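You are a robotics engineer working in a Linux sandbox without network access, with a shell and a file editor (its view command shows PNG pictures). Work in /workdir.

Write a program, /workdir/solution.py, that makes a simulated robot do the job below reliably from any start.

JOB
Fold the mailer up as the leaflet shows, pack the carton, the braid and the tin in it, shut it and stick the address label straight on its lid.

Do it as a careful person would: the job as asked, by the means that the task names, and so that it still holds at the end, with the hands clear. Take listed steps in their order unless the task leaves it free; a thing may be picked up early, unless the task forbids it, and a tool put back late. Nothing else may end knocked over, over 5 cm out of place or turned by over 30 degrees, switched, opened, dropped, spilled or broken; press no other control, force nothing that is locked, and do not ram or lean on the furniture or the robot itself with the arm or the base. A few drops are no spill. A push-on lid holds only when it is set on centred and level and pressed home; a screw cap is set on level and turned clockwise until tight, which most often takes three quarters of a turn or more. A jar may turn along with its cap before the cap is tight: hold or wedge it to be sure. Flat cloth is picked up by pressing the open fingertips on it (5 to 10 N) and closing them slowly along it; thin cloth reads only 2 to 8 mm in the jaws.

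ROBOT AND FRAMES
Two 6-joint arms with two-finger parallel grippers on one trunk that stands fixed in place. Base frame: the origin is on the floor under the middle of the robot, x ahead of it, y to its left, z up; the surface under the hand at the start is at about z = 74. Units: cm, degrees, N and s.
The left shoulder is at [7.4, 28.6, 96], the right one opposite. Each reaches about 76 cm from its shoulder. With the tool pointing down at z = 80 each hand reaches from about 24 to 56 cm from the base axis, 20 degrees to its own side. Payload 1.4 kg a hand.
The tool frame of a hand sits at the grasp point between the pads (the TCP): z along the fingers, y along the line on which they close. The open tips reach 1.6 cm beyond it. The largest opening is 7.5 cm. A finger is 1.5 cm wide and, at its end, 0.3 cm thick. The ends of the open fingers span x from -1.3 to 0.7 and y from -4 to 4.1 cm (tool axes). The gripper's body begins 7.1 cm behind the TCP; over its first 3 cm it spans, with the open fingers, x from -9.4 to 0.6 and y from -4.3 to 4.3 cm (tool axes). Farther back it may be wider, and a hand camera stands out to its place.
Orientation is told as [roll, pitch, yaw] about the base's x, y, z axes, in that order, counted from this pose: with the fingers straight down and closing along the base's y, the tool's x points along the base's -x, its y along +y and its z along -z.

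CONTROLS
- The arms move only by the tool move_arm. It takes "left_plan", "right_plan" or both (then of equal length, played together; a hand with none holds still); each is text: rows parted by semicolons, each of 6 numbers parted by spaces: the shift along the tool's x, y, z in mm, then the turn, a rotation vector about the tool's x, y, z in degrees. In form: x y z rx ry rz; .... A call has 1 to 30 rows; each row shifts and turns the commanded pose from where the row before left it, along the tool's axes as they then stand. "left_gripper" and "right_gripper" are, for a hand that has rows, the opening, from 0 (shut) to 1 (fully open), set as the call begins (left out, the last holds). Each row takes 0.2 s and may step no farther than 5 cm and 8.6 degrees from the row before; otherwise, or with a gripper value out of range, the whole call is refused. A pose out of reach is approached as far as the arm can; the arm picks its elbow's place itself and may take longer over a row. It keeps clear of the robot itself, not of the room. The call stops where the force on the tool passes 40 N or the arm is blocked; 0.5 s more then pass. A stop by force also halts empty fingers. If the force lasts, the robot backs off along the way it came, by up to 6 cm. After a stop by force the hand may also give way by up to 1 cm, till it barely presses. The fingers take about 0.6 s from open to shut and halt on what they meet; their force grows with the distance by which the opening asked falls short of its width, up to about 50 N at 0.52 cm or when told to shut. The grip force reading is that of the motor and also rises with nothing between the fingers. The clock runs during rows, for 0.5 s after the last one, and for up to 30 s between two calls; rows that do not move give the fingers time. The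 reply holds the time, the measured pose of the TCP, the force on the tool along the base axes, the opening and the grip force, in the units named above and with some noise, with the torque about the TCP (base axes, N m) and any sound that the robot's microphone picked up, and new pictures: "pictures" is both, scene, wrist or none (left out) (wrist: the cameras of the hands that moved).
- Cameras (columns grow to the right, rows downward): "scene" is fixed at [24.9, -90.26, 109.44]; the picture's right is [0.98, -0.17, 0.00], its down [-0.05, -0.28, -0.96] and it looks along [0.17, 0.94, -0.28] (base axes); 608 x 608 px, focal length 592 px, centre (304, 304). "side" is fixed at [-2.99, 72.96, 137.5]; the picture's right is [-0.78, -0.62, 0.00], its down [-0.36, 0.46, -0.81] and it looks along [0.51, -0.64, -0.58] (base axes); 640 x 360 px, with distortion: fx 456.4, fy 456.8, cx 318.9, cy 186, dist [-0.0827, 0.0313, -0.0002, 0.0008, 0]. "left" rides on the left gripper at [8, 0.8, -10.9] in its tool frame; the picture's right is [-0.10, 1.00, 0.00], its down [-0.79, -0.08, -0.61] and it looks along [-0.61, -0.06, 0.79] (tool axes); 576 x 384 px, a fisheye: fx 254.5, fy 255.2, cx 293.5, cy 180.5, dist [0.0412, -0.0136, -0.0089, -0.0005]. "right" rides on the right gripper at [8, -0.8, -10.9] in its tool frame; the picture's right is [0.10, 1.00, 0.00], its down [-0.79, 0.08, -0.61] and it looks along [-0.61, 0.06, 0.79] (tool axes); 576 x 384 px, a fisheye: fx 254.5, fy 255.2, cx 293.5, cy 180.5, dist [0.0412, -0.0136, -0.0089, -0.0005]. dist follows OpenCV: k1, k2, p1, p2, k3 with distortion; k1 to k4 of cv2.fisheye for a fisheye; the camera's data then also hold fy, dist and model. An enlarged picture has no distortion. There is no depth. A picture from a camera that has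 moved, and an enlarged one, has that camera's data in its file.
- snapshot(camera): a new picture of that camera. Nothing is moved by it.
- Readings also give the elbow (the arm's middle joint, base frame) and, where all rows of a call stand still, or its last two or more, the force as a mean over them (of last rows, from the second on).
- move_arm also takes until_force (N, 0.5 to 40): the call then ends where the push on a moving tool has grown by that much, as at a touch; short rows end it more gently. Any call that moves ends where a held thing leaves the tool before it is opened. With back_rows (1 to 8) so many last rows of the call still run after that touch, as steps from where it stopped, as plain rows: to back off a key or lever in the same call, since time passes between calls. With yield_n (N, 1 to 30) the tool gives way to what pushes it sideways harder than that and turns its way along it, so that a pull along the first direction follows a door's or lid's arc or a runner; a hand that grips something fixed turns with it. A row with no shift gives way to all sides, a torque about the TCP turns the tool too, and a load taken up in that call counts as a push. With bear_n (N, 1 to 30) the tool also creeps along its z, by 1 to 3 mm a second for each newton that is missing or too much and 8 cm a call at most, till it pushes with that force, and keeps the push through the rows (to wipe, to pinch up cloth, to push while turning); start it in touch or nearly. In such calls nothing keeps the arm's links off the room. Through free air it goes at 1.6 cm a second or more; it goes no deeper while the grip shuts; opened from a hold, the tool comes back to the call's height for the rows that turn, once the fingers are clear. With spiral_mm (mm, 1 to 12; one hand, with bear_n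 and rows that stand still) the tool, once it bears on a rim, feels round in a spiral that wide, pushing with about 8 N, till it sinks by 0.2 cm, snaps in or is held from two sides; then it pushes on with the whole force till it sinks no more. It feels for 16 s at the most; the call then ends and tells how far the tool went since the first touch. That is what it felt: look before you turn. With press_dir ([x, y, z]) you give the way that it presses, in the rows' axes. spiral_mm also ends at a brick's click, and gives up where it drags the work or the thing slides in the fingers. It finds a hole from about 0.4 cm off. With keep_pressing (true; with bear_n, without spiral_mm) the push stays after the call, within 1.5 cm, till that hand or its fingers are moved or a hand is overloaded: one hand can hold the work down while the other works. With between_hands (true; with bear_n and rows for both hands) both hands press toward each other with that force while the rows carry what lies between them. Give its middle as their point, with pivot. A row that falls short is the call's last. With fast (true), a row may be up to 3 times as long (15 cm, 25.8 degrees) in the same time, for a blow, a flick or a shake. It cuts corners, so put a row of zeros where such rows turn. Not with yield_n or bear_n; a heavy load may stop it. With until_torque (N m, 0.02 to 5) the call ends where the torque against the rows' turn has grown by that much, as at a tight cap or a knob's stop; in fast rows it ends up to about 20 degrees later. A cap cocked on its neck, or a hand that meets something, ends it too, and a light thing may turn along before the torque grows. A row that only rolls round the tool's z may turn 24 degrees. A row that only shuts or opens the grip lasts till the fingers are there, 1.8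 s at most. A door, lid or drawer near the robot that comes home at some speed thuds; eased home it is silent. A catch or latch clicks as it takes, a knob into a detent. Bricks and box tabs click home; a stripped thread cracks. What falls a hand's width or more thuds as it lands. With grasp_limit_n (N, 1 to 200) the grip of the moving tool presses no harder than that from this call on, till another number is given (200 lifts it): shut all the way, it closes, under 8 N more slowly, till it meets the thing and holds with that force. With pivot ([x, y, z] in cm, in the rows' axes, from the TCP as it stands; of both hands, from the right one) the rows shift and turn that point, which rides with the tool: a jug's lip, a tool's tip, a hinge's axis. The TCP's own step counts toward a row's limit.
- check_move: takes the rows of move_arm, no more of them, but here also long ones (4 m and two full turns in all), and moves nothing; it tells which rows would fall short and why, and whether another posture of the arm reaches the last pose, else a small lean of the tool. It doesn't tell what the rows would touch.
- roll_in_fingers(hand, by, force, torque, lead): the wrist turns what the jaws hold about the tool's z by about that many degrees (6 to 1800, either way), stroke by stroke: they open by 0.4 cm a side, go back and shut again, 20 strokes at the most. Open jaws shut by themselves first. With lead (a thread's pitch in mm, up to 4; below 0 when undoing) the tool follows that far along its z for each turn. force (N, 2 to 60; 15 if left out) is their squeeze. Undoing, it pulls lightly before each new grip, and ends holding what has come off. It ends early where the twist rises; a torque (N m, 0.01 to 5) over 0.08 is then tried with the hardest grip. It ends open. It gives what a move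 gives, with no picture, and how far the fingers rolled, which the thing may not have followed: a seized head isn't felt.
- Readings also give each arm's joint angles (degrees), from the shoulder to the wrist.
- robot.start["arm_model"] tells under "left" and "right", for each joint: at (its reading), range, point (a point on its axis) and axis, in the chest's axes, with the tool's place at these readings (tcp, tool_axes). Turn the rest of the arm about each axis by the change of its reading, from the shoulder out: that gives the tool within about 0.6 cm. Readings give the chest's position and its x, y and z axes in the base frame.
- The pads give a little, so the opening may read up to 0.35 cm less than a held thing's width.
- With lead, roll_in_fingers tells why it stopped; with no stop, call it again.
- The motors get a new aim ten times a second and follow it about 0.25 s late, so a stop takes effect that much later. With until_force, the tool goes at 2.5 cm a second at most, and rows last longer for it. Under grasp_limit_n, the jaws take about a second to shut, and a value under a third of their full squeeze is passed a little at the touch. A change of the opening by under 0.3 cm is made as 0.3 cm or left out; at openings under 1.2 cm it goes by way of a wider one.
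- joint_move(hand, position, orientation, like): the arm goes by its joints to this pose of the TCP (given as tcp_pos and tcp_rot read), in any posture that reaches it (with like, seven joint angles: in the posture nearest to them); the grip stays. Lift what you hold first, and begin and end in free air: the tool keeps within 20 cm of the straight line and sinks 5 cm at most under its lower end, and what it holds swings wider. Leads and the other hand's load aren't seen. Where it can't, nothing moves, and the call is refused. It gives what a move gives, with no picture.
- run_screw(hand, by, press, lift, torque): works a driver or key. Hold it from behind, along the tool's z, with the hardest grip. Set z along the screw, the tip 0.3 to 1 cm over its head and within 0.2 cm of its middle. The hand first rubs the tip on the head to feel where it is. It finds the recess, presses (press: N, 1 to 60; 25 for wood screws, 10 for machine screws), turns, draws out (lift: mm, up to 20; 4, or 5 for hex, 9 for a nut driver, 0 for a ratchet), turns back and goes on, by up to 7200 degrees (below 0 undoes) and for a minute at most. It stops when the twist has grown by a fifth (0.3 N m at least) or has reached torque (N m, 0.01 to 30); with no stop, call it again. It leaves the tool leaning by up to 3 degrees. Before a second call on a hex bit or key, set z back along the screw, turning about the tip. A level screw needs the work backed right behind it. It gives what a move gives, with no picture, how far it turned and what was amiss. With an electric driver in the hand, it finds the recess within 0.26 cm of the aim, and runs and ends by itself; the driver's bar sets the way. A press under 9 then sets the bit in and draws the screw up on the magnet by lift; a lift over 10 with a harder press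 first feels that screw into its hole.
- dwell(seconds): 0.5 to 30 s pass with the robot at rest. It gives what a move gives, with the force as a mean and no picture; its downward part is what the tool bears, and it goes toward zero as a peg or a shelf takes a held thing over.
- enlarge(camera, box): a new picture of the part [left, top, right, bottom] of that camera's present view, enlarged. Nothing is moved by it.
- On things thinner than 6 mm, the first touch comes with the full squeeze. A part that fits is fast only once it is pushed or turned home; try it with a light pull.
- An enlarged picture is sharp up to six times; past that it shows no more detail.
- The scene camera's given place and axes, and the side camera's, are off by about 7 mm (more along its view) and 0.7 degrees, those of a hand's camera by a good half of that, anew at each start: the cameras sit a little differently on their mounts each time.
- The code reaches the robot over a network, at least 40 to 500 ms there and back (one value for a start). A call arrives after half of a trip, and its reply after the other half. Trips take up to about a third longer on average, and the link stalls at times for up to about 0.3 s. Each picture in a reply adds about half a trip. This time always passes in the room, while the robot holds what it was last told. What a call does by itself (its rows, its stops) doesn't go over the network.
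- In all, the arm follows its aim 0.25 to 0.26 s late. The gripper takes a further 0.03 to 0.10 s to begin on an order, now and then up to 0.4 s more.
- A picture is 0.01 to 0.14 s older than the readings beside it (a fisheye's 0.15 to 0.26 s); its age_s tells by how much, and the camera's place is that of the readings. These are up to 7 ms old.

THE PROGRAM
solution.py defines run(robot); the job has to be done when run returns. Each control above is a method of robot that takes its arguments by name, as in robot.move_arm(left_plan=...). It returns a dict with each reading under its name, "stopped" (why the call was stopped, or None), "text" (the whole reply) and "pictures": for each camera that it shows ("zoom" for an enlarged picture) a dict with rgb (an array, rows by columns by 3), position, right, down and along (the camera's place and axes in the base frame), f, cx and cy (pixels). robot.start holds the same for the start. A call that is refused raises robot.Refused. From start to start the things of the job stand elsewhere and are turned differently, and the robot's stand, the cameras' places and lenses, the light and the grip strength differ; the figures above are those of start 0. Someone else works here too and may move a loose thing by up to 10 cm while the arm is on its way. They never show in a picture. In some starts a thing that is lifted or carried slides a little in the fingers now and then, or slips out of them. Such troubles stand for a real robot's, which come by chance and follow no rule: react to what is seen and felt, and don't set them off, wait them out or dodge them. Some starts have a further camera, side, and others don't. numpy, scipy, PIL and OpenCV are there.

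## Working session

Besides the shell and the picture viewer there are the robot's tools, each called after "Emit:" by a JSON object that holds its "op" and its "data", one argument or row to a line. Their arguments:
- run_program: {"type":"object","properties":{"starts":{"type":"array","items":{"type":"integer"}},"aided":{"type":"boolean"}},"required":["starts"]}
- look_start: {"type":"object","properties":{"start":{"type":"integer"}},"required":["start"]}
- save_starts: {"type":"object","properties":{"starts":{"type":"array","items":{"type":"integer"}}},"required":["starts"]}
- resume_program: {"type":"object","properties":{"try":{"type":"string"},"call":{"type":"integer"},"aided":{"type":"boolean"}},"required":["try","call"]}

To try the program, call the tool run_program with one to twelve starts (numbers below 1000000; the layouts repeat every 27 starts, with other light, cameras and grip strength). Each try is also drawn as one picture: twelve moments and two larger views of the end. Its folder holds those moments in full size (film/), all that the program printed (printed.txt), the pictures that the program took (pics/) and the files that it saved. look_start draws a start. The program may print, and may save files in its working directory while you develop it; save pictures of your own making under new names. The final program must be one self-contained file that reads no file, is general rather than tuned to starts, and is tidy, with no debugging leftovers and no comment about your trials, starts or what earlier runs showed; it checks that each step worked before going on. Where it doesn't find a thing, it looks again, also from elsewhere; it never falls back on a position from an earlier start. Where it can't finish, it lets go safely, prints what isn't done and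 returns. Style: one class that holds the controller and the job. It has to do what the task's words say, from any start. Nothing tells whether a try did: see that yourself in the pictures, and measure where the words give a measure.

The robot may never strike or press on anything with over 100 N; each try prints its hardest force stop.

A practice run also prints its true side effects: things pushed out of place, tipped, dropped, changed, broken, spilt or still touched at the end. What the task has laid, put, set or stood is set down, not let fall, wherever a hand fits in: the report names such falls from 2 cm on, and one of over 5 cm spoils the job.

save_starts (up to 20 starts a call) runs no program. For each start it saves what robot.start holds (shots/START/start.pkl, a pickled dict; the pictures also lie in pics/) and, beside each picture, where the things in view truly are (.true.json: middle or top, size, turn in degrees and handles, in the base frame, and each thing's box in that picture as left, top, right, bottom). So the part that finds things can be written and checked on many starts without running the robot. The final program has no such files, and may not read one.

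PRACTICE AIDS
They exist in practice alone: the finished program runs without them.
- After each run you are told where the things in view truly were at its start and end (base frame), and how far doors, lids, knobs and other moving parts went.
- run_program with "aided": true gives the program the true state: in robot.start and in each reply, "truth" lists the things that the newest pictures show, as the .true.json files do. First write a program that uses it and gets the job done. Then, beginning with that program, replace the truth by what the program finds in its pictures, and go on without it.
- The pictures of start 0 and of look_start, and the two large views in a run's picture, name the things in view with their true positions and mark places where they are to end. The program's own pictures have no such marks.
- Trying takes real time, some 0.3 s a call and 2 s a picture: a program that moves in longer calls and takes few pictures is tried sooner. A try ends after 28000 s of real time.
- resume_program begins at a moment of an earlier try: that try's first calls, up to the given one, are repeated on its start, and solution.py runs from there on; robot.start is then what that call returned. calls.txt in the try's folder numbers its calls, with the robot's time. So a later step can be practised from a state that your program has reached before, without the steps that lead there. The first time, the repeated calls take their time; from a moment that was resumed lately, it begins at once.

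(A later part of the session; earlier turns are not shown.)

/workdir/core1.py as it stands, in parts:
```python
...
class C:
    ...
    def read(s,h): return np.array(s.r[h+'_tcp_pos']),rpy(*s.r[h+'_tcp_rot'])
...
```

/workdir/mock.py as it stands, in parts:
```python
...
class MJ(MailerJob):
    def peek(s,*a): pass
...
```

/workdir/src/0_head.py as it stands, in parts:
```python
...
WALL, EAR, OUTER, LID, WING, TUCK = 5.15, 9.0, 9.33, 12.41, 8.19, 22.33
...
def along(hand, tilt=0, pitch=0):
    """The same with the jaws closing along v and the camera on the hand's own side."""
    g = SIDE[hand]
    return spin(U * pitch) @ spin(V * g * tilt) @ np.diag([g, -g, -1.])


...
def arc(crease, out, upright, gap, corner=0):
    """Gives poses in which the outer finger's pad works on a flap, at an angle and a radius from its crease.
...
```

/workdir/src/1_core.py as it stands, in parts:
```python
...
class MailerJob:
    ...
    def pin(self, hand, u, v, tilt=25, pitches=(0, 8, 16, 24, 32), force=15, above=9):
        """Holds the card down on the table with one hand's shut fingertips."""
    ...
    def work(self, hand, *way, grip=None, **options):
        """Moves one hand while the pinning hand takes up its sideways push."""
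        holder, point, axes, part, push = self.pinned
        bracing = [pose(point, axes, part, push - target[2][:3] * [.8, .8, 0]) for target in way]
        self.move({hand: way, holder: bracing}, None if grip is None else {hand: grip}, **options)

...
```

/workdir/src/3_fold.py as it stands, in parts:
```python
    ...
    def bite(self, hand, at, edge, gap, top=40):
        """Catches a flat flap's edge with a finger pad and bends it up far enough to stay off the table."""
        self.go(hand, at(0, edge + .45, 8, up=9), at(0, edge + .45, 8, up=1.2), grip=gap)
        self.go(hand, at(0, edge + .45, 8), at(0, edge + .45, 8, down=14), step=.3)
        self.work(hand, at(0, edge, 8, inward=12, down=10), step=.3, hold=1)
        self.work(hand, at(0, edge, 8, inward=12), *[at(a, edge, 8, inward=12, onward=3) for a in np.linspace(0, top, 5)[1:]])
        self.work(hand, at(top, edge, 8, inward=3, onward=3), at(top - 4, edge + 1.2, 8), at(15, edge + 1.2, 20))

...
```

```bash
cd /workdir && cat src/2_drag.py src/3_fold.py
```

```text
    # ------------------------------------------------------------ placing the blank

    def look_around(self):
        """Brings the hands over the table and takes the first pictures."""
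        def station(x, y, z, axes):
            return {hand: self.to_base(pose((SIDE[hand] * y, x, z), axes(hand)), (0, 0, -90)) for hand in HANDS}

        stations = [station(30, 13, 25, across),
                    station(36, 20, 20, lambda hand: along(hand, 0, 10)),
                    station(33, 24, 21, lambda hand: across(hand, 0, -8))]
        ways = {}
        for hand in HANDS:
            now, goal = self.joints(hand), self.inverse(hand, *stations[0][hand][:2])[0]
            ways[hand] = [self.forward(hand, now + (goal - now) * t)[:2] + (np.zeros(6),) for t in (.25, .5, .75)]
        self.drive(ways, step=4)
        for _ in range(2):
            things = slate_things(self.survey(stations), self.place)
            sides = [[thing for thing in things if g * (thing[:, 1].mean() - self.place[1]) > 15] for g in (-1, 1)]
            if all(sides):
                self.tray, self.feeder = (min(side, key=lambda thing: np.linalg.norm(thing.mean(0) - self.place[:2]))
                                          for side in sides)
                return
            stations = [station(32, 16, 27, across), station(38, 30, 24, lambda hand: across(hand, 0, -8))]
        raise Trouble('the tray and the label feeder were not both found')

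    def crowding(self, places, extra=()):
        """By how much the flat blank, at each of these places, comes too near the tray and the feeder."""
        outline = np.r_[np.concatenate(list(mailer_rims((0, 0, 0), {}).values()))[::4, 0, :2] @ [1, 1j], extra]
        spots = (places[..., :2] @ [1, 1j])[..., None] + np.exp(1j * np.radians(places[..., 2:])) * outline
        rows, columns = np.clip(spots.real * 4, 0, 399).astype(int), np.clip(spots.imag * 4 + 300, 0, 599).astype(int)
        total = 0
        for thing, room in ((self.tray, 1), (self.feeder, 2)):
            inside = cv2.fillPoly(np.zeros((400, 600), np.uint8), [np.int32(thing[:, ::-1] * 4 + [300, 0])], 1)
            distance = (ndimage.distance_transform_edt(1 - inside) - ndimage.distance_transform_edt(inside)) / 4
            total = total + np.maximum(0, room - distance[rows, columns].min(-1)) ** 1.5
        return total

    def working_place(self):
        """A free place for the blank, square to the robot and as central as the table allows."""
        x = np.clip(37, self.place[0] - 12, self.place[0] + 4)
        places = np.stack(np.meshgrid(x + np.arange(-1.5, 3, .5), np.arange(-16, 16.1, .5), np.arange(-100, -79, 2.5)), -1)
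        elbow_room = [u + 1j * v for u in (-23, 19) for v in range(-10, 17, 2)]
        cost = 12 * self.crowding(places, elbow_room) + np.abs(places - [x, 0, -90]) @ [3, 1, .7]
        return places.reshape(-1, 3)[cost.argmin()]

    def sliding_path(self, goal):
        """Places through which the blank gets to the goal without sweeping anything aside."""
        detours = np.stack(np.meshgrid(np.arange(-8, 7, 2), np.arange(-8, 9, 2), [-.35, 0, .35]), -1).reshape(-1, 3)
        vias = (self.place + goal) / 2 + detours * [1, 1, goal[2] - self.place[2]]
        paths = np.concatenate([np.linspace(self.place, vias, 7, axis=1), np.linspace(vias, goal, 7, axis=1)[:, 1:]], 1)
        cost = 10 * self.crowding(paths).sum(1) + np.abs(detours) @ [1, 1, 6] + 5 * np.maximum(0, 33 - vias[:, 0])
        return paths[cost.argmin(), ::3]

    def press_points(self, path):
        """Two points of the blank, one for each hand, that stay in easy reach all along the path."""
        card = np.zeros((200, 200), np.uint8)
        for panel in PANELS.values():
            cv2.fillPoly(card, [np.int32(np.array(panel[3])[:, ::-1] * 3 + 100)], 1)
        card, best = cv2.erode(card, np.ones((9, 9))), (np.inf, None)
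        for u, v, slant in np.ndindex(7, 6, 7):
            line = spin(Z * (10 * slant - 30 - 90 - (path[0, 2] + path[-1, 2]) / 2))[:, 0]
            points = {hand: np.array([2 * u - 6, 2 * v - 6, CARD]) + SIDE[hand] * 9.5 * line for hand in HANDS}
            if all(card[tuple(np.int32(point[:2] * 3 + 100))] for point in points.values()):
                cost = .1 * np.hypot(2 * u - 6, 2 * v - 9) + .3 * abs(slant - 3)
                for hand, point in points.items():
                    spots = np.array([origin + axes @ point for origin, axes in map(frame_of, path)])
                    far = np.linalg.norm(spots[:, :2] - self.arms[hand]['points'][0, :2], axis=1).max()
                    cost += max(0, far - 46) ** 1.5 / 2 + 2 * max(0, 30 - spots[:, 0].min())
                best = min(best, (cost, points), key=lambda choice: choice[0])
        return best[1]

    def slide(self, path):
        """Drags the flat blank along a path with a fingertip of each hand."""
        square, ways = (0, 0, -90), {}
        for hand, point in self.press_points(path).items():
            spots = [spin(Z * 90) @ (origin + axes @ point - TABLE * Z) for origin, axes in map(frame_of, path)]

            def at(k, up=0, push=(0, 0, 0), hand=hand, spots=spots):
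                pitch = self.least_pitch(hand, lambda p: [pose(spots[k] + z * Z, across(hand, 12, p)) for z in (0, 6)],
                                         range(0, 46, 5), square)
                return self.to_base(pose(spots[k] + up * Z, across(hand, 12, pitch), tip_for(pitch), push), square)

            pulls = [7 * step / max(.4, np.linalg.norm(step)) - 8 * Z for step in np.diff(spots, axis=0)]
            last = len(spots) - 1
            ways[hand] = ([at(0, 7), at(0, 1)], [at(0, -.2), at(0, -.1, -8 * Z), at(0, -.1, pulls[0])],
                          [at(k + 1, -.1, pull) for k, pull in enumerate(pulls)],
                          [at(last, -.1, -8 * Z), at(last, .3), at(last, 1), at(last, 8)])
        for k, (step, hold) in enumerate(((3, 0), (.4, 0), (1, 1), (3, 0))):
            self.drive({hand: ways[hand][k] for hand in HANDS}, {hand: 0 for hand in HANDS}, step, hold)

    def station(self, u, v, z, axes):
        return {hand: self.to_base(pose((SIDE[hand] * u, v, z), axes(hand))) for hand in HANDS}

    def square_up(self):
        """Brings the blank to its working place and calibrates the arms there."""
        goal = self.working_place()
        for _ in range(4):
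            if (np.abs(goal - self.place) < [.8, .8, 2]).all():
                break
            self.slide(self.sliding_path(goal))
            self.place = goal
            self.survey([self.station(11, -6, 17, lambda hand: across(hand, 5, -5))])
        else:
            raise Trouble('the blank would not slide to its working place')
        self.survey([self.station(15, -4, 11, lambda hand: along(hand, 0, 15)),
                     self.station(9, -6, 12, lambda hand: along(hand, 25, -5)),
                     self.station(12, -1, 10, lambda hand: across(hand, 35, 0)),
                     self.station(10, 2, 12, lambda hand: across(hand, 10, 25))])

    # ------------------------------------------------------------ folding the box

    def measure(self, hands, name, candidates):
        """Looks at one crease and gives its angle."""
        views = [self.view(hand) for hand in hands]
        self.angles[name] = likeliest(views, self.place, self.angles, name, candidates)
        self.locate(views, [name])
        return self.angles[name]

    def bite(self, hand, at, edge, gap, top=40):
        """Catches a flat flap's edge with a finger pad and bends it up far enough to stay off the table."""
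        self.go(hand, at(0, edge + .45, 8, up=9), at(0, edge + .45, 8, up=1.2), grip=gap)
        self.go(hand, at(0, edge + .45, 8), at(0, edge + .45, 8, down=14), step=.3)
        self.work(hand, at(0, edge, 8, inward=12, down=10), step=.3, hold=1)
        self.work(hand, at(0, edge, 8, inward=12), *[at(a, edge, 8, inward=12, onward=3) for a in np.linspace(0, top, 5)[1:]])
        self.work(hand, at(top, edge, 8, inward=3, onward=3), at(top - 4, edge + 1.2, 8), at(15, edge + 1.2, 20))

    def crease_back_ear(self, hand):
        """Folds a back ear right over, so that it springs back to stand upright."""
        g, v, edge, gap, name = SIDE[hand], 7.5, 4.65, 4.5, f'{hand} back ear'

        def path(pitch):
            return arc((g * EAR, v, 0), g * U, across(hand, 0, pitch), gap, tip_for(pitch)[0])

        at = path(self.least_pitch(hand, lambda p: [path(p)(0, edge, 8), path(p)(0, edge, 8, up=9), path(p)(90, edge, 28)],
                                   range(5, 41, 5)))
        for _ in range(5):
            self.pin(OTHER[hand], -g * 2.5, v)
            if self.angles.get(name, 0) < 12:
                self.bite(hand, at, edge, gap)
            else:
                self.go(hand, at(15, edge + 1.2, 20, up=8), at(15, edge + 1.2, 20), grip=gap)
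            self.go(hand, at(3, edge + .7, 28), at(6, edge - .4, 28), *[at(a, edge - .8, 28) for a in (20, 35, 50)],
                    *[at(a, edge - 1.1, 28 + (a - 65) / 12, up=.15) for a in range(65, 166, 20)],
                    at(180, edge - 1.1, 37, down=3, up=.6), step=1, hold=2)
            self.peek(hand)
            self.go(hand, *[at(a, edge - .5, 30, up=.3) for a in (150, 120, 90, 65)], at(65, edge + 4, 20), step=2)
            self.unpin()
            if self.measure(HANDS, name, range(0, 131, 5)) > 65:
                return
        raise Trouble(f'the {name} would not fold')

    def park(self, hand, axes, u=18, v=-3, z=14, grip=None):
        self.go(hand, pose((SIDE[hand] * u, v, z), axes), grip=grip)

    def stand_front_wall(self):
        """Folds the front wall right over onto the base, so that it springs back to stand upright."""
        edge, gap = LID - WALL, 4.5
        upright = arc((4, -WALL, 0), -V, along('right'), gap)
        at = arc((5.5, -WALL, 0), -V, along('right', 30), gap, .7)
        self.park('right', across('right', 10))
        self.park('right', along('right'), v=-9)
        for _ in range(5):
            self.pin('left', -2, -2.5, 32, force=18)
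            self.bite('right', upright, edge, gap, 30)
            self.work('right', at(10, edge + 1.2, 20), at(2, edge + .7, 20), at(2, edge - .4, 20),
                      *[at(a, edge - .9, 20, onward=4) for a in (12, 20, 35, 50, 70, 85, 98)], step=1)
            self.peek('right')
            self.work('right', at(70, edge - .9, 20), at(35, edge - .6, 20), at(25, edge + 1.5, 15))
            self.unpin(3)
            if self.measure(['right'], 'front', range(0, 91, 5)) > 25:
                break
        else:
            raise Trouble('the front wall would not fold')
        self.pin('left', -5, 3.3, 28, above=3)
        self.work('right', at(30, edge + 1, 20), at(35, edge - 1, 20),
                  *[at(a, edge - 1.3, 20 + (a - 60) / 8, onward=3 * (a > 90), up=.15) for a in range(60, 166, 15)],
                  at(180, edge - 1.3, 35, down=5, up=.6), step=1, hold=2)
        self.peek('right')
        self.work('right', *[at(a, edge - 1.3, 20 + (a - 60) / 8, up=.3) for a in range(165, 89, -15)], at(78, edge - 1.3, 15), step=1.5)
        self.peek('right')
        self.angles['front'] = 90

    def on_front_wall(self, hand, u, lean=0, push=(0, 0, 0)):
        """The pose in which the jaws straddle the front wall, which leans outward by so many degrees."""
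        turn = spin(U * lean)
        return pose(turn @ (SIDE[hand] * u, 0, 3) + (0, -WALL, 0), turn @ along(hand, 40), (-.6, 0, TIP), push)

    def swing_front_ear(self, hand):
        """Sweeps a standing front ear inward with the far finger and pinches it flat against its wall."""
        g, gap, radius = SIDE[hand], 4.8, 3.3

        def at(angle, up=0):
            return pose((g * (EAR + radius * cos(angle)), -WALL + radius * sin(angle), 3 + up),
                        along(hand, np.interp(angle, (-35, 60), (22, 40))), (-.6, -g * gap / 2, TIP))

        self.go(hand, at(-35, 7), at(-35), grip=gap)
        self.go(hand, *[at(a) for a in range(-15, 136, 15)], step=1)
        self.peek(hand)
        self.go(hand, self.on_front_wall(hand, 5.8), grip=0, hold=6, step=.5, grasp_limit_n=25)
        self.peek(hand)
        return [at(a) for a in range(135, 59, -15)] + [at(60, 7)]

    def crease_front_ears(self):
        self.go('right', self.on_front_wall('right', 5.5), step=1)
        self.go('right', self.on_front_wall('right', 5.5), grip=0, hold=5, grasp_limit_n=40)
        self.go('right', self.on_front_wall('right', 5.5, push=-10 * Z), step=1)
        self.unpin()
        self.park('left', across('left', 15))
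        self.park('left', along('left', 22), 14, -8)
        ways = {'left': self.swing_front_ear('left')}
        self.go('left', self.on_front_wall('left', 5.8, push=-10 * Z))
        self.go('right', self.on_front_wall('right', 5.5))
        self.go('right', self.on_front_wall('right', 5.5), grip=4.8, hold=2)
        self.go('right', lifted(self.on_front_wall('right', 5.5), 7 * Z))
        ways['right'] = self.swing_front_ear('right')
        self.zoom()
        self.move({hand: [self.on_front_wall(hand, 5.8, lean, -8 * Z) for lean in (6, 12)] for hand in HANDS}, step=1, hold=2)
        self.peek('right')
        self.move({hand: [self.on_front_wall(hand, 5.8, 3)] for hand in HANDS}, step=1)
        self.move({hand: [self.on_front_wall(hand, 5.8, 3)] for hand in HANDS}, dict.fromkeys(HANDS, 4.8), hold=2)
        self.move(ways, step=1.5)
        self.angles.update({'front': 87, 'left front ear': 92, 'right front ear': 92})
        self.locate([self.view(hand) for hand in HANDS], ['front', 'left front ear', 'right front ear'])
        self.zoom()
```

```bash
cd /workdir && cat devh.py b.sh lg.sh zs.sh show.py; cat mock.py
```

```text
# ======== dev harness
import pickle, glob, time, traceback
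np.set_printoptions(precision=2, suppress=True, linewidth=200)
class Spy:
    def __init__(s, robot): s.r = robot; s.calls = 0; s.start = robot.start; s.Refused = robot.Refused; s.f = open('log.txt', 'w'); s.truth = {}
    def log(s, *a): print(*a, file=s.f, flush=True)
    def __getattr__(s, k):
        def call(**kw):
            r = getattr(s.r, k)(**kw); s.calls += 1; s.last = r
            if k in ('snapshot', 'enlarge') and r.get('truth'):
                T = {t['name']: t for t in r['truth']}; s.truth.update(T)
                s.log('   T', s.calls, ' '.join(''.join(w[0] for w in k[7:].replace('wing', 'Wing').split()) + '=%.0f' % t['now'] for k, t in sorted(T.items()) if abs(t.get('now', 0)) > .5), [T['mailer'][k] for k in ('centre', 'yaw', 'tilt')] if 'mailer' in T else '')
            return r
        return call
class Dev(MailerJob):
    def log(self, *a): self.robot.log(*a)
    def drive(self, ways, *a, **k):
        try: super().drive(ways, *a, **k)
        finally:
            for h in ways:
                p, R, _ = self.to_mailer(self.where(h)); pa, Ra, _ = self.to_mailer(ways[h][-1]); r = self.reply
                self.log(self.robot.calls, h[0], 't', r['t'], 'aim', pa + 1.6 * Ra[:, 2], 'err', p - pa, 'rot', np.round(spin_of(R @ Ra.T), 1), 'F', np.round(np.array(r[h + '_force']) @ frame_of(self.place)[1]), 'g', r[h + '_finger_gap'], (r['stopped'] or '')[:60], r.get('heard', ''),
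                         *[l[:4] + l[50:130] for l in r['text'].split('\n') if 'short' in l])
    def calibrate(self, s):
        x, m = super().calibrate(s); self.log('== cal', len(s[-1]['views']), round(m, 2), x[:16], x[16:32], x[32:]); return x, m
    def view(self, hand):
        v = super().view(hand); self.keep(v); return v
    def keep(self, v):
        self.robot.kept = self.robot.__dict__.get('kept', []) + [dict({k: x for k, x in v.items() if k not in ('light', 'brown', 'rgb')}, rgb=self.robot.last['pictures'][v['hand']]['rgb'], place=self.place.copy(), angles=dict(self.angles), truth=self.robot.last.get('truth'), call=self.robot.calls)]
    def locate(self, views, creases=(), *a, **k):
        sh = super().locate(views, creases, *a, **k); self.log('== loc %.2f' % sh, self.place, {n: round(float(self.angles[n])) for n in creases}); return sh
    def working_place(self):
        g = super().working_place(); self.log('== goal', g, self.crowding(g[None])); return g
    def zoom(self, pt=(0, 0, 5), half=16, cam='scene'):
        c = self.scene; o, B = frame_of(self.place); q = np.array([c['right'], c['down'], c['along']]) @ (o + B @ pt - c['position'])
        x, y = q[:2] / q[2] * c['f'] + [c['cx'], c['cy']]; w = half * c['f'] / q[2]; x = np.clip(x, w, 608 - w); y = np.clip(y, w, 608 - w)
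        self.robot.enlarge(camera=cam, box=[int(x - w), int(y - w), int(x + w), int(y + w)])
    def peek(self, hand='left'): self.robot.snapshot(camera=hand)
def stages(robot, names):
    t0 = time.time(); spy = Spy(robot); k0 = 0
    if robot.start['t'] > .5:
        files = sorted(glob.glob('/workdir/runs/*/ck_*.pkl'))[::-1]
        key = '_%.1f_%.0f.pkl' % (robot.start['t'], 0)
        cand = [(abs(float(f.split('_')[-2]) - robot.start['t']), i, f) for i, f in enumerate(files)]
        for _, _, f in sorted(cand):
            d = pickle.load(open(f, 'rb'))
            if np.allclose(d['pos'], robot.start['left_tcp_pos'] + robot.start['right_tcp_pos'], atol=.3): break
        job = Dev.__new__(Dev); job.__dict__.update(d['state']); job.robot, job.reply = spy, robot.start; spy.calls, k0 = d['calls'], d['k']
    else:
        job = Dev(spy); job.scene = {k: v for k, v in robot.start['pictures']['scene'].items() if k != 'rgb'}
    try:
        for k, name in enumerate(names):
            if k < k0: continue
            spy.log('==', name, 'from call', spy.calls, 'real %.0f' % (time.time() - t0))
            exec(name if '(' in name else 'job.' + name + '()', dict(globals(), job=job))
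            job.reply = spy.dwell(seconds=.5)
            state = {k: v for k, v in job.__dict__.items() if k not in ('robot', 'reply')}
            pickle.dump(dict(pos=job.reply['left_tcp_pos'] + job.reply['right_tcp_pos'], state=state, calls=spy.calls, k=k + 1), open('ck_%d_%.1f_0.pkl' % (k, job.reply['t']), 'wb'))
    except Exception as e:
        spy.log('ERR', repr(e), *[f'{f.name}:{f.lineno}' for f in traceback.extract_tb(e.__traceback__)[2:]]); job.zoom(half=22)
    spy.log('== end at call', spy.calls, 'real %.0f' % (time.time() - t0)); pickle.dump(spy.__dict__.get('kept', []), open('kept.pkl', 'wb'))
#!/bin/bash
# ./b.sh "stage; stage(args)"  -> dev solution.py
cd /workdir; cat src/[0-8]_*.py devh.py > solution.py
python3 - "$1" >> solution.py <<'P'
import sys
print('def run(robot): stages(robot,%r)'%[('job.'+s.strip() if '(' in s else s.strip()) for s in sys.argv[1].split(';')])
P
python3 -c "import solution"
#!/bin/bash
# ./lg.sh [pattern] [n last runs]: log (T lines, stage marks, and matching lines)
for d in $(ls -d /workdir/runs/* | tail -${2:-1}); do [ ${2:-1} -gt 1 ] && echo "#### $d"
cat $d/log.txt | sed -e 's/  */ /g; s/\[ /[/g; s/ \]/]/g; s/\. / /g; s/\.\]/]/g' -e 's/ t [0-9.]* / /' -e 's/ rot \[[^]]*\]//' | awk -v p="${1:-NONE}" '/^ T/{if(!nt){t=$0; sub(/^ T [0-9]* /,"",t); if(t!=lt){if(prev!="")print prev; print}; lt=t}; prev=""; next} /^==|ERR|stop|short|click/||$0~p{print; prev=""; next} {prev=$0}' nt=$NT | cut -c1-260; done
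#!/bin/bash
# montage of the last n zoom pictures
python3 show.py ${2:-3} ${3:-.6} $(ls $(ls -d runs/* | tail -1)/pics/*.png | grep -v /000_ | grep -n zoom | cut -d: -f1 | awk '{print $1-1}' | tail -${1:-6})
#!/usr/bin/env python3
"""show.py [run] cols size idx...  : montage of the last run's pictures"""
import sys,glob,os
from dv import *
a=sys.argv[1:]
run=sorted(glob.glob('runs/*'))[-1]
if a and a[0].startswith('r'): run=glob.glob('runs/%03d_*'%int(a.pop(0)[1:]))[0]
f=[x for x in sorted(glob.glob(run+'/pics/*.png')) if not os.path.basename(x).startswith('000')]
cols=int(a[0]); size=float(a[1]); 
if len(a)>2:
    g=[]
    for s in a[2:]:
        g+= f[slice(*[int(t) if t else None for t in s.split(':')])] if ':' in s else [f[int(s)]]
    f=g
ims=[]
for x in f:
    im=np.array(Image.open(x).convert('RGB')); im=(255*(im/255.)**0.8).astype(np.uint8); k=size*576/max(im.shape[:2]) 
    im=cv2.resize(im,None,fx=k,fy=k,interpolation=cv2.INTER_AREA); cv2.putText(im,os.path.basename(x)[:-4],(3,14),0,.45,(0,255,255)); ims.append(im)
montage(ims,cols,'v/m.png')
"""kinematic mock: catches python errors and unreachable poses"""
from dv import truth
import pickle,sys
exec(open('solution.py').read())
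class Mock:
    Refused=RuntimeError
    def __init__(s,st): s.start=st; s.r={k:v for k,v in st.items() if k not in('pictures','arm_model')}; s.t=0; s.trace=[]
    def move_arm(s,**k):
        for h in HANDS:
            if h+'_gripper' in k: assert 0<=k[h+'_gripper']<=1; s.r[h+'_finger_gap']=k[h+'_gripper']*7.5
        P={}
        for h in HANDS:
            p=np.array(s.r[h+'_tcp_pos']); R=Rotation.from_euler('xyz',s.r[h+'_tcp_rot'],degrees=True).as_matrix()*[-1,1,-1]; P[h]=[(p,R)]
            if h+'_plan' not in k: continue
            rows=np.array([r.split() for r in k[h+'_plan'].split(';')],float); n=len(rows); q=np.array(s.r[h+'_joint angles'])[JOINTS]
            assert n<=30 and np.linalg.norm(rows[:,:3],axis=1).max()<=50 and np.linalg.norm(rows[:,3:],axis=1).max()<=8.6,rows
            for r in rows: p=p+R@r[:3]/10; R=R@spin(r[3:]); P[h].append((p,R)); q=s.job.inverse(h,p,R,q)[0]
            s.r[h+'_tcp_pos']=list(p); s.r[h+'_tcp_rot']=list(Rotation.from_matrix(R*[-1,1,-1]).as_euler('xyz',degrees=True)); s.r[h+'_joint angles']=list(np.insert(q,2,0))
        s.t+=.2*n+.5; s.r['t']=round(s.t,1); s.r['text']=''; s.trace.append((P,{h:s.r[h+'_finger_gap'] for h in HANDS})); return dict(s.r)
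    def dwell(s,**k): return dict(s.r)
def rect(c,sz,yaw): return np.array([np.array(c)[:2]+(spin(Z*yaw)@[a*sz[0]/2,b*sz[1]/2,0])[:2] for a,b in ((1,1),(1,-1),(-1,-1),(-1,1))])
class MJ(MailerJob):
    def peek(s,*a): pass
    def zoom(s,*a,**k): pass
    def log(s,*a): pass
    def view(s,h): return None
    def survey(s,stations):
        for st in stations: s.drive({h:[st[h]] for h in HANDS},{h:7.5 for h in HANDS},step=4)
    def measure(s,hands,name,c,*a,**k): s.angles[name]=90; return 90
    def locate(s,*a,**k): return 1
def make(n):
    st=pickle.load(open(f'shots/{n}/start.pkl','rb')); r=Mock(st); j=MJ(r); r.job=j; T=truth(n); m=T['mailer']; l=T['address label']; tr=T.get('order tray')
    if tr is None:
        cs=np.array([T[k]['centre'] for k in ('carton','braid','tin') if k in T]); d=cs[0]-cs[-1]; tr=dict(centre=cs.mean(0),yaw=np.degrees(np.arctan2(d[1],d[0]))+90)
    j.tray=rect(tr['centre'],(15,27),tr['yaw']); j.feeder=rect(l['centre']+spin(Z*l['yaw'])@[0,4.05,0],(12,11.8),l['yaw']); j.place=np.array([*m['centre'][:2],m['yaw']]); j.T=T
    for h in HANDS:
        p,R,_=j.to_base(pose((SIDE[h]*20,33,21),across(h)),(0,0,-90)); r.r[h+'_tcp_pos']=list(p); r.r[h+'_tcp_rot']=[0,0,0]; r.r[h+'_joint angles']=list(np.insert(j.inverse(h,p,R)[0],2,0))
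    j.reply=dict(r.r); j.command={h:j.reading(h) for h in HANDS}; j.aim={h:j.where(h) for h in HANDS}; return j

from scipy.spatial import cKDTree
def seg(a,b,st=.5): a,b=np.array(a,float),np.array(b,float); return np.linspace(a,b,int(np.linalg.norm(b-a)/st)+2)
def finger():
    Pn=[]
    for z in np.r_[np.arange(1.55,-6.3,-.5),-6.3]:
        x0=np.interp(-z,[-1.55,2.6,4.2,5.2],[-.6,-4.3,-6.5,-9.4]); t=np.interp(-z,[-1.55,1.2,5.3],[.2,.65,2.3]); t2=.2+(t-.2)*.4
        Pn+=[seg([.7,0,z],[x0,0,z]),seg([.7,0,z],[.7,t,z]),seg([.7,t,z],[max(x0,-2),t,z]),seg([max(x0,-2),t,z],[x0,t2,z])]
    return np.vstack(Pn)
FING=finger()
def boxpts(lo,hi,st=.8):
    g=np.stack(np.meshgrid(*[np.linspace(a,b,int((b-a)/st)+2) for a,b in zip(lo,hi)]),-1).reshape(-1,3)
    return g[(np.isclose(g,lo)|np.isclose(g,hi)).any(1)]
def cyl(a,b,r,st=1.):
    a,b=np.array(a,float),np.array(b,float); d=unit(b-a); u=unit(np.cross(d,[.3,.5,.81])); v=np.cross(d,u); t=np.linspace(0,6.283,int(6.283*r/st)+4)
    ring=np.cos(t)[:,None]*u+np.sin(t)[:,None]*v
    return np.vstack([(seg(a,b,st)[:,None]+r*ring).reshape(-1,3)]+[e+r*.5*ring for e in (a,b)])
PLATE=boxpts([-9.4,-4.3,-8.7],[.7,4.3,-6.3]); BODY=cyl([-4.4,0,-8.7],[-4.4,0,-19],2.9)
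CAM={h:np.r_[boxpts([7,-.8*SIDE[h]-1.3,-13.5],[10,-.8*SIDE[h]+1.3,-10.4]),cyl([-2,0,-12],[8,-.8*SIDE[h],-12],.5)] for h in HANDS}
def parts(j,h,p,R,gap,q0=None):
    q,e=j.inverse(h,p,R,q0); _,_,A,Pt=j.forward(h,q); f=lambda X:p+X@R.T; w=p+R@[-4.4,0,-16.6]; r=j.arms[h]['range']
    return dict(f1=f(FING+[0,gap/2,0]),f2=f(FING*[1,-1,1]-[0,gap/2,0]),plate=f(PLATE),body=f(BODY),cam=f(CAM[h]),motor=cyl(w,w+unit(Pt[4]-w)*8.5,2.9),wrist=cyl(w+unit(Pt[4]-w)*4,Pt[3],2.8),fore=cyl(Pt[3],Pt[2],3.5,2)),q,(np.minimum(q-r[:,0],r[:,1]-q) if e<.2 else np.r_[-e,np.ones(5)*99])
def boxd(X,c,yaw,half): return np.linalg.norm(np.maximum(0,np.abs((X-c)@spin(Z*yaw))-half),axis=1).min()
def pdist(X,k,T):
    R,t=T[k]; Y=(X-t)@R; poly=np.array(PANELS[k][3],float); a=poly; b=np.roll(poly,-1,0); d=b-a; L=(d*d).sum(1)+1e-9
    w=Y[:,None,:2]-a; s=np.clip((w*d).sum(2)/L,0,1); e=np.linalg.norm(w-s[...,None]*d,axis=2).min(1)
    cr=d[:,0]*w[...,1]-d[:,1]*w[...,0]; ins=(cr>=-1e-9).all(1)|(cr<=1e-9).all(1)
    return np.where(ins,np.abs(Y[:,2])-.15,np.hypot(e,np.maximum(0,np.abs(Y[:,2])-.15)))
def room(j,H):
    l=j.T['address label']; B=spin(Z*l['yaw']); out=[]
    (c,sz,a)=cv2.minAreaRect(np.float32(j.tray))
    for h,(P,q,m) in H.items():
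        out.append(('joint',m.min()/3,f'{h[0]}{m.argmin()}'))
        for n,X in P.items():
            out+=[('feeder',min(boxd(X,l['centre']+B@[0,4.05,-3.75],l['yaw'],[6,5.9,3.75]),boxd(X,l['centre'],l['yaw'],[3,4.25,0])),h[0]+n),('tray',boxd(X,[*c,75],a,[sz[0]/2,sz[1]/2,1]),h[0]+n),('beam',boxd(X,[0,0,85.75],0,[14.5,60,2.75])-1,h[0]+n)]
            if n not in('f1','f2'): out.append(('table',X[:,2].min()-74,h[0]+n))
    if len(H)==2:
        A,Bb=[np.vstack(list(H[h][0].values())) for h in HANDS]; d,i=cKDTree(A).query(Bb,distance_upper_bound=4); k=d.argmin()
        nm=lambda h,i:list(H[h][0])[np.searchsorted(np.cumsum([len(x) for x in H[h][0].values()]),i,'right')]
        if d[k]<4: out.append(('hands',d[k]-1,nm('left',i[k])+'-'+nm('right',k)))
    return out
def audit(j,lim=1.5,every=3):
    """worst clearances of the moves since the last audit"""
    worst={}; qs={h:None for h in HANDS}
    for ci,(P,gap) in enumerate(j.robot.trace):
        n=max(map(len,P.values()))
        for k in sorted(set(list(range(1,n,every))+[n-1])):
            H={h:parts(j,h,*P[h][min(k,len(P[h])-1)],gap[h],qs[h]) for h in HANDS}; qs={h:H[h][1] for h in HANDS}
            for w,d,n_ in room(j,H):
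                if d<worst.get(w,(lim,))[0]: worst[w]=(d,n_,ci)
    j.robot.trace=[]; return ' '.join(f'{w}:{d:.1f}({n}@{c})' for w,(d,n,c) in worst.items())
def check(j,A,poses,lim=.6,skip=()):
    """poses: hand -> (p,R,w,gap) in the mailer frame"""
    T=panel_frames(A); o,B=frame_of(j.place); H={h:parts(j,h,*j.to_base(ps[:3])[:2],ps[3]) for h,ps in poses.items()}
    out=[f'{w}:{d:.1f}({n})' for w,d,n in room(j,H) if d<1.5]
    for h in H:
        for n,X in H[h][0].items():
            for k in PANELS:
                d=pdist((X-o)@B,k,T).min()
                if d<lim and k not in skip: out.append(f'{h[0]}.{n}-{k} {d:.1f}')
    return ', '.join(out)
def draw(j,A,poses,s=7):
    T=panel_frames(A); ims=[]; o_,B=frame_of(j.place)
    X={h:(np.vstack(list(parts(j,h,*j.to_base(ps[:3])[:2],ps[3])[0].values()))-o_)@B for h,ps in poses.items()}
    for M,o in (([[1,0,0],[0,0,-1]],(200,300)),([[0,1,0],[0,0,-1]],(200,300)),([[1,0,0],[0,-1,0]],(200,190))):
        im=np.full((330,400,3),255,np.uint8); pr=lambda Y:np.int32(Y@np.array(M).T*s+o)
        for h,Y in X.items():
            q=pr(Y); q=q[(q[:,0]>=0)&(q[:,0]<400)&(q[:,1]>=0)&(q[:,1]<330)]; im[q[:,1],q[:,0]]=(200,0,0) if h=='left' else (0,130,0)
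        for k in PANELS: R,t=T[k]; cv2.polylines(im,[pr(np.c_[PANELS[k][3],np.zeros(len(PANELS[k][3]))]@R.T+t)],True,(0,90,220))
        ims.append(im)
    cv2.imwrite('/workdir/v/m.png',np.hstack(ims))
def dry(args):
    n,names=args; j=make(n); o=f'{n}'
    for name in names:
        quiet=name.startswith('-'); name=name.lstrip('-')
        try: exec('j.'+name+('' if '(' in name else '()'))
        except Trouble as e: o+=f' [{name}] '+str(e)+' '+' '.join(f'{f.name}:{f.lineno}' for f in traceback.extract_tb(e.__traceback__)[2:]); break
        if name=='square_up': o+=f' {j.place}'
        if quiet: j.robot.trace=[]
        else: a=audit(j); o+=f' [{name[:22]}] '+a if a else ''
    return o+f' t={j.robot.t:.0f}'
if __name__=='__main__':
    from multiprocessing import Pool
    ns=eval(sys.argv[2]) if len(sys.argv)>2 else range(27)
    for o in Pool(2).map(dry,[(n,[x.strip() for x in sys.argv[1].split(';')]) for n in ns]): print(o)
```

```bash
cd /workdir && ./lg.sh . | cut -c1-230 | tail -60; ls runs/047_start2 runs/047_start2/pics
```

```text
== stand_front_wall from call 66 real 0
67 r aim [18 -3 14] err [-0.31 0.1 -0.16] F [-2 5 -0] g 0.0 
68 r aim [18 -9 14] err [-0.23 -0.09 -0.19] F [-4 4 0] g 0.0 
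69 l aim [-2 -2.5 1.3] err [-0.14 0.21 0.29] F [-0 -3 2] g 0.0 
70 l aim [-2 -2.5 0.2] err [-0.28 -0.33 -0.31] F [-5 4 28] g 0.0 
71 r aim [4 -10.63 1.51] err [0.05 -0.03 0.21] F [3 -2 1] g 4.55 
72 r aim [4 -10.63 0.31] err [0.12 -0.17 -0.22] F [-0 1 24] g 4.52 
73 r aim [4 -10.18 0.31] err [0.12 0.55 -0.03] F [-2 -13 13] g 4.64 
73 l aim [-2 -2.5 0.2] err [-0.28 -1 -0.58] F [-6 14 27] g 0.0 
74 r aim [4 -9.21 3.94] err [-0.66 4 0.62] F [2 -1 -0] g 4.55 
74 l aim [-2 -2.5 0.2] err [-0.23 -1.04 -0.57] F [-7 9 29] g 0.0 
75 r aim [4 -11.21 2.96] err [-0 -0.03 -0.2] F [-5 2 -2] g 4.55 
75 l aim [-2 -2.5 0.2] err [-0.16 -0.35 -0.28] F [-7 1 28] g 0.0 
76 r aim [4.89 -2.27 7.4] err [0.01 1.49 0.83] F [3 -4 1] g 4.55 
76 l aim [-2 -2.5 0.2] err [-0.23 -0.74 -0.46] F [-4 5 28] g 0.0 
 T 77 lbe=94 rbe=93 [[36.0, 10.2, 74.1], -88.0, 0]
78 r aim [4.89 -11.01 4.62] err [-0.06 0.35 -0.03] F [-0 -1 -1] g 4.55 
78 l aim [-2 -2.5 0.2] err [-0.17 -0.28 -0.21] F [-2 2 23] g 0.0 
79 l aim [-2 -2.5 3.2] err [-0.15 0.04 -0.04] F [1 1 -3] g 0.0 
== loc 0.92 [36.58 11.06 -87.52] {'front': 1}
81 l aim [-2 -2.5 1.3] err [0.06 0.19 0.17] F [-1 -1 2] g 0.0 
82 l aim [-2 -2.5 0.2] err [-0.27 -0.27 -0.28] F [-4 2 26] g 0.0 
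83 r aim [4 -10.63 1.51] err [-0.12 0.06 0.13] F [1 -1 3] g 4.55 
84 r aim [4 -10.63 0.31] err [0.18 -0.08 -0.24] F [-2 1 23] g 4.52 
85 r aim [4 -10.18 0.31] err [0.09 0.36 -0.04] F [-5 -11 12] g 4.64 
85 l aim [-2 -2.5 0.2] err [-0.21 -1.14 -0.57] F [-6 13 28] g 0.0 
86 r aim [4 -9.21 3.94] err [0.11 -0.9 -3.42] F [-2 1 2] g 4.55 stopped in row 6 (left hand): the force on the tool passed i 
86 l aim [-2 -2.5 0.2] err [0.52 -0.57 0.07] F [-1 1 6] g 0.0 stopped in row 6 (left hand): the force on the tool passed i 
ERR Trouble('a move was cut short: stopped in row 6 (left hand): the force on the tool passed its limit at 40 N (the readings are from after the stop); the commanded pose is now the measured one') stand_front_wall:826 bite:786 wor
 T 87 fw=1 lbe=91 rbe=93 [[36.0, 10.0, 74.1], -87.0, 0]
== end at call 87 real 73
runs/047_start2:
calls.txt
film
film.png
kept.pkl
log.txt
pics
printed.txt
solution.py

runs/047_start2/pics:
100_right.json
100_right.png
104_right.json
104_right.png
112_zoom.json
112_zoom.png
```

```bash
cd /workdir && grep -n "def " st2.py st3.py | cut -c1-120 | tr '\n' ';'; echo; sed -n '/^def pin/,/^def fw/p' st2.py | head -50; for f in sroll9 toppress bhome fhold; do awk "/^def $f\\(/{p=1;print;next} /^def /{p=0} p" st3.py; done
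```

```text
st2.py:3:    def __init__(s,h,o,out,edge,R0,gap=4.5,xoff=0):;st2.py:6:    def pose(s,a,r,f=0,tilt=12,dn=0,z0=0,t=0,gap=None):;st2.py:9:def bite(c,fl,f=14,top=30,t=3,tilt=8,pre=14,n=3):;st2.py:18:def sync(c):;st2.py:22:def press(c,h,u,v,R,F=20,tp=(0,0,1.6),z=.3):;st2.py:25:def fbite(c):;st2.py:34:def sbite(c):;st2.py:37:def screase(c):;st2.py:42:def root(c,h,s,H=9,S=5.5,top=93,pitch=0,hp=0):;st2.py:44:    def pose(a,du=0,f=0,t=0,d=.5):;st2.py:52:def froot(c): root(c,'right',-1);st2.py:53:def broot(c): root(c,'right',1,pitch=35,hp=35);st2.py:54:def wall2(c,h,s,p0,p1,top,lim=12,S=4.5,d=3.2):;st2.py:56:    def pose(a,F=0):;st2.py:63:def fw2(c):;st2.py:71:def sroll2(c):;st2.py:73:    def pose(u,z,tilt,gap=0,F=(0,0,0)): return P([u,v,z],side(h,tilt),(0,0,1.6),F);st2.py:79:def pin(c,h,u,v,tilt=30,pitch=0,F=20,z=.3):;st2.py:82:def work(c,h,*poses,grip=None,**kw):;st2.py:84:def bite2(c,fl,f=13,top=30,t=4,tilt=8,pre=14,n=3):;st2.py:92:def fw3(c):;st2.py:100:def sroll3(c):;st2.py:102:    def pose(u,z,tilt,gap=0,F=(0,0,0)): return P([u,v,z],side(h,tilt),(0,0,1.6),F);st2.py:108:def sroll4(c):;st2.py:110:    def pose(u,z,tilt,gap=G):;st2.py:122:def screase2(c,top=100):;st2.py:126:def sroll5(c):;st2.py:128:    def pose(al,be,tilt,r=5.6,gap=G):;st2.py:140:def screase3(c):;st2.py:149:def screase4(c):;st2.py:158:def sroll6(c):;st2.py:160:    def pose(al,tilt,r=6.3,gap=G,o=.15):;st2.py:171:def sroll7(c):;st2.py:173:    def pose(al,tilt,r=6.3,gap=G,o=.15):;st2.py:187:def screase5(c):;st2.py:197:def sroll8(c):;st2.py:199:    def pose(al,tilt,r=6.3,gap=G,o=.15):;st3.py:1:def eargrab(c,h,a0,a1,p0,p1,lim=30,S=4.5,d=3.0):;st3.py:3:    def pose(a,F=0):;st3.py:10:def bw3(c):;st3.py:16:def fhold(c):;st3.py:23:def sroll9(c,h='right',v=-2):;st3.py:25:    def pose(u,z,tilt,gap=G):;st3.py:39:def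 toppress(c):;st3.py:45:def bhome(c):;st3.py:47:    def pose(a,F=0):;
def pin(c,h,u,v,tilt=30,pitch=0,F=20,z=.3):
    hold(c,h,u,v,tilt,pitch,F,z); R=side(h,tilt,pitch); tp=(.7*(pitch>3),0,1.6)
    c.pin=lambda w:P([u,v,z+Z[h]-.1],R,tp,[-.8*w[0],-.8*w[1],-F])
def work(c,h,*poses,grip=None,**kw):
    c.move({h:[c.W(*p) for p in poses],OT[h]:[c.W(*c.pin(p[2])) for p in poses]},None if grip is None else {h:grip},**kw)
def bite2(c,fl,f=13,top=30,t=4,tilt=8,pre=14,n=3):
    h=fl.h; edge=fl.edge; z=Z[h]
    pose=lambda *a,**k: fl.pose(*a,**{'tilt':tilt,**k})
    c.go(h,pose(0,edge+.4,z0=9),pose(0,edge+.4,z0=1.2),grip=fl.gap/7.5)
    c.go(h,pose(0,edge+.4,z0=z),pose(0,edge+.4,z0=z,dn=pre),step=.3)
    work(c,h,pose(0,edge,f,z0=z,dn=pre*.7),step=.3,hold=1)
    work(c,h,pose(0,edge,f,z0=z,dn=0),*[pose(a,edge,f,t=t) for a in np.linspace(0,top,n+1)[1:]],step=3); look(c,h,0)
    work(c,h,pose(top,edge,3,t=t),pose(top-4,edge+1.2),pose(0,edge+.8,z0=1.5)); look(c,h)
def fw3(c):
def sroll9(c,h='right',v=-2):
    G=5.3; g=SG[h]
    def pose(u,z,tilt,gap=G):
        R=side(h,tilt); return P([g*u,v,z],R,(0,-g*np.sign(R[0,1])*(gap/2+.1),1.6))
    pol=lambda a,r,*k,o=(9.33,.15): pose(o[0]+r*np.cos(rad(a)),o[1]+r*np.sin(rad(a)),*k)
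    c.go(h,pose(25.5,10,40,0),pose(25.5,1.5,40,0),grip=0); c.go(h,pose(25,.6,45,0),pose(22.5,.6,45,0),*[pol(a,13,45,0) for a in (10,20,30,45)],step=1.5); look(c,h,0)
    c.go(h,pol(50,12.8,40),grip=G/7.5,step=1)
    c.go(h,pol(65,12.5,38),pol(80,11.5,35),pol(87,10.5,35),step=1.5); look(c,h,0)
    top=(9.33,7.46)
    c.go(h,pol(100,3.1,35,o=top),pol(120,3.3,32,o=top),pol(140,3.7,27,o=top),step=1); look(c,h,0); zoom(c,'scene',(6,0,5),12)
    c.go(h,pol(160,4.2,20,o=top),pol(180,4.7,13,o=top),step=1); look(c,h,0)
    c.go(h,pose(4.5,5.5,5),pose(4.5,3.3,0),step=1); look(c,h,0); zoom(c,'scene',(6,0,5),12)
    R=side(h,0)
    c.go(h,P([g*8.2,v,3.3],R),grip=2.6/7.5,hold=3,step=.7); look(c,h,0)
    c.go(h,P([g*9,v,3.3],R),grip=0,hold=8,grasp_limit_n=30); look(c,h,0); zoom(c,'scene',(6,0,5),12)
    c.go(h,P([g*9,v,3.3],R),grip=.4,hold=3,grasp_limit_n=200); c.go(h,P([g*9,v,12],R)); look(c,h,0); zoom(c,'scene',(6,0,5),12)
def toppress(c):
    h='right'; R=side(h,25)
    c.go(h,P([8.8,0,11],R),P([8.8,0,8.3],R),grip=0); c.go(h,P([8.8,0,7.5],R),P([8.8,0,7.5],R,F=[0,0,-14]),step=.4,hold=2); look(c,h,0)
    c.log('== keys',[k for k in c.r if not k.startswith(('left_','right_'))]); c.go(h,P([8.8,0,8],R),P([12,0,14],R)); look(c,h,0)
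    h='left'; c.go(h,P([-5,-5.15,4.4],RL,(0,0,.9))); c.go(h,P([-5,-5.15,4.4],RL,(0,0,.9)),grip=.5,hold=3)
    c.go(h,P([-9,-5.15,13],RL,(0,0,.9))); look(c,'right'); zoom(c,'scene',(0,0,5),14); c.go(h,P([-12,-2,16],side(h,10)))
def bhome(c):
    pin(c,'right',1,1,12,38,F=22); T=look(c,'left'); h='left'; g=-1; a0=13; S=4.3; d=2.8
    def pose(a,F=0):
        Q=turn([1,0,0],a); q=Q@[0,S,d]; return P([g*9,5.15+q[1],.15+q[2]],side(h,0,8+34*min(1,(a-a0)/50)),(0,0,0),Q@[0,0,F])
    p=pose(a0)
    c.go(h,(p[0]-p[1][:,2]*7,)+p[1:],grip=.4); c.go(h,p); c.go(h,p,grip=0,hold=5,grasp_limit_n=25)
    for A,F in (((a0+5,30,45),7),((60,72),7),((82,90),7),((90,),14)):
        work(c,h,*[pose(a,F) for a in A],step=1,hold=1); look(c,h,0)
    zoom(c,'scene',(0,0,5),14)
    work(c,h,pose(90)); c.go(h,pose(90),grip=.4,hold=4,grasp_limit_n=200); p=c.aim[h]
    c.move({h:[(p[0]-p[1][:,2]*9,p[1],np.zeros(6))]}); look(c,h,0); zoom(c,'scene',(0,0,5),14)
def fhold(c):
    h='left'; c.go(h,P([-12,-8,16],side(h,15)),P([-8,-12,14],RL),grip=.6); pin(c,'right',1,0,20,F=20); look(c,h)
    fl=Flap(h,[-5,-5.15,0],[0,-1,0],7.25,RL); pose=fl.pose; e=7.25
    c.go(h,pose(35,10,tilt=20),pose(20,8.5,tilt=20))
    work(c,h,*[pose(a,e-1,tilt=20,t=4*(a>30)) for a in (22,35,50,70)],pose(88,6.2,tilt=12,t=4),pose(90,4,tilt=0,t=4),step=1); look(c,h,0)
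    work(c,h,P([-5,-5.15,4.4],RL,(0,0,.9)),grip=0,hold=4,step=.8,grasp_limit_n=200)
    c.go(h,P([-5,-5.15,4.4],RL,(0,0,.9),[0,0,-12]),step=.8); c.held(); c.go('right',P([18,-2,16],side('right',15))); look(c,'right',0); zoom(c,'scene',(0,0,5),16)
```

View /workdir/start0/pics/000_scene.png

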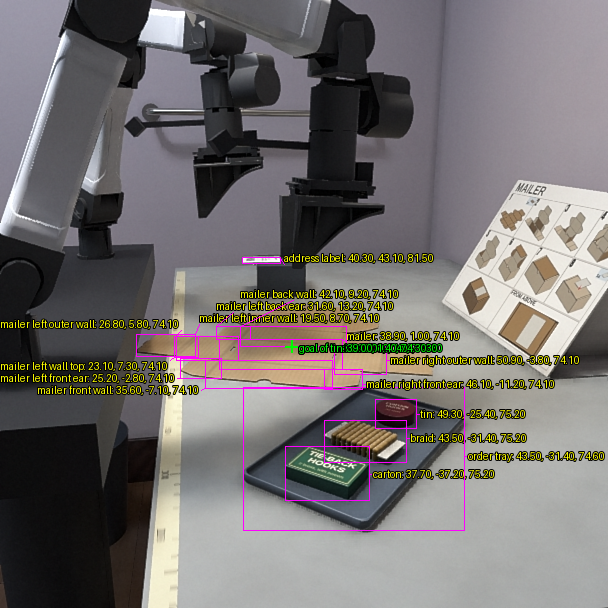

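```bash
cd /workdir && export OMP_NUM_THREADS=1 OPENBLAS_NUM_THREADS=1 && python3 - <<'E'
import re
s=open('src/3_fold.py').read()
s=s.replace('''    def bite(self, hand, at, edge, gap, top=40):''','''    def bite(self, hand, at, edge, gap, top=40, force=12):''')
s=s.replace('''        self.work(hand, at(0, edge, 8, inward=12, down=10), step=.3, hold=1)
        self.work(hand, at(0, edge, 8, inward=12), *[at(a, edge, 8, inward=12, onward=3) for a in np.linspace(0, top, 5)[1:]])
''','''        self.work(hand, at(0, edge, 8, inward=force, down=10), step=.3, hold=1)
        self.work(hand, at(0, edge, 8, inward=force, down=1),
                  *[at(a, edge, 8, inward=force, onward=3) for a in range(10, top + 1, 10)])
        self.peek(hand)
''')
s=s.replace('''        upright = arc((4, -WALL, 0), -V, along('right'), gap)
        at = arc((5.5, -WALL, 0), -V, along('right', 30), gap, .7)
''','''        first, at = (arc((u, -WALL, 0), -V, along('right', 30), gap, .7) for u in (3, 5.5))
''')
s=s.replace("self.pin('left', -2, -2.5, 32, force=18)","self.pin('left', -1.5, -2.5, 32, force=12)").replace("self.bite('right', upright, edge, gap, 30)","self.bite('right', first, edge, gap, 30, 15)")
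s=s.replace("self.pin('left', -5, 3.3, 28, above=3)","self.pin('left', -5, 3.3, 28, force=12, above=3)")
open('src/3_fold.py','w').write(s)
s=open('src/1_core.py').read()
s=s.replace("[.8, .8, 0]","[.7, .7, 0]")
open('src/1_core.py','w').write(s)
E
./b.sh "look_around; square_up; crease_back_ear('right'); crease_back_ear('left'); stand_front_wall; crease_front_ears" && python3 mock.py "-square_up; stand_front_wall" "[2,7,21]"
```

```text
2 [ 37.  10. -90.] t=59
7 [ 37.    1.5 -90. ] t=57
21 [ 36.2   7.5 -90. ] [stand_front_wall] beam:0.9(rplate@9) t=58
```

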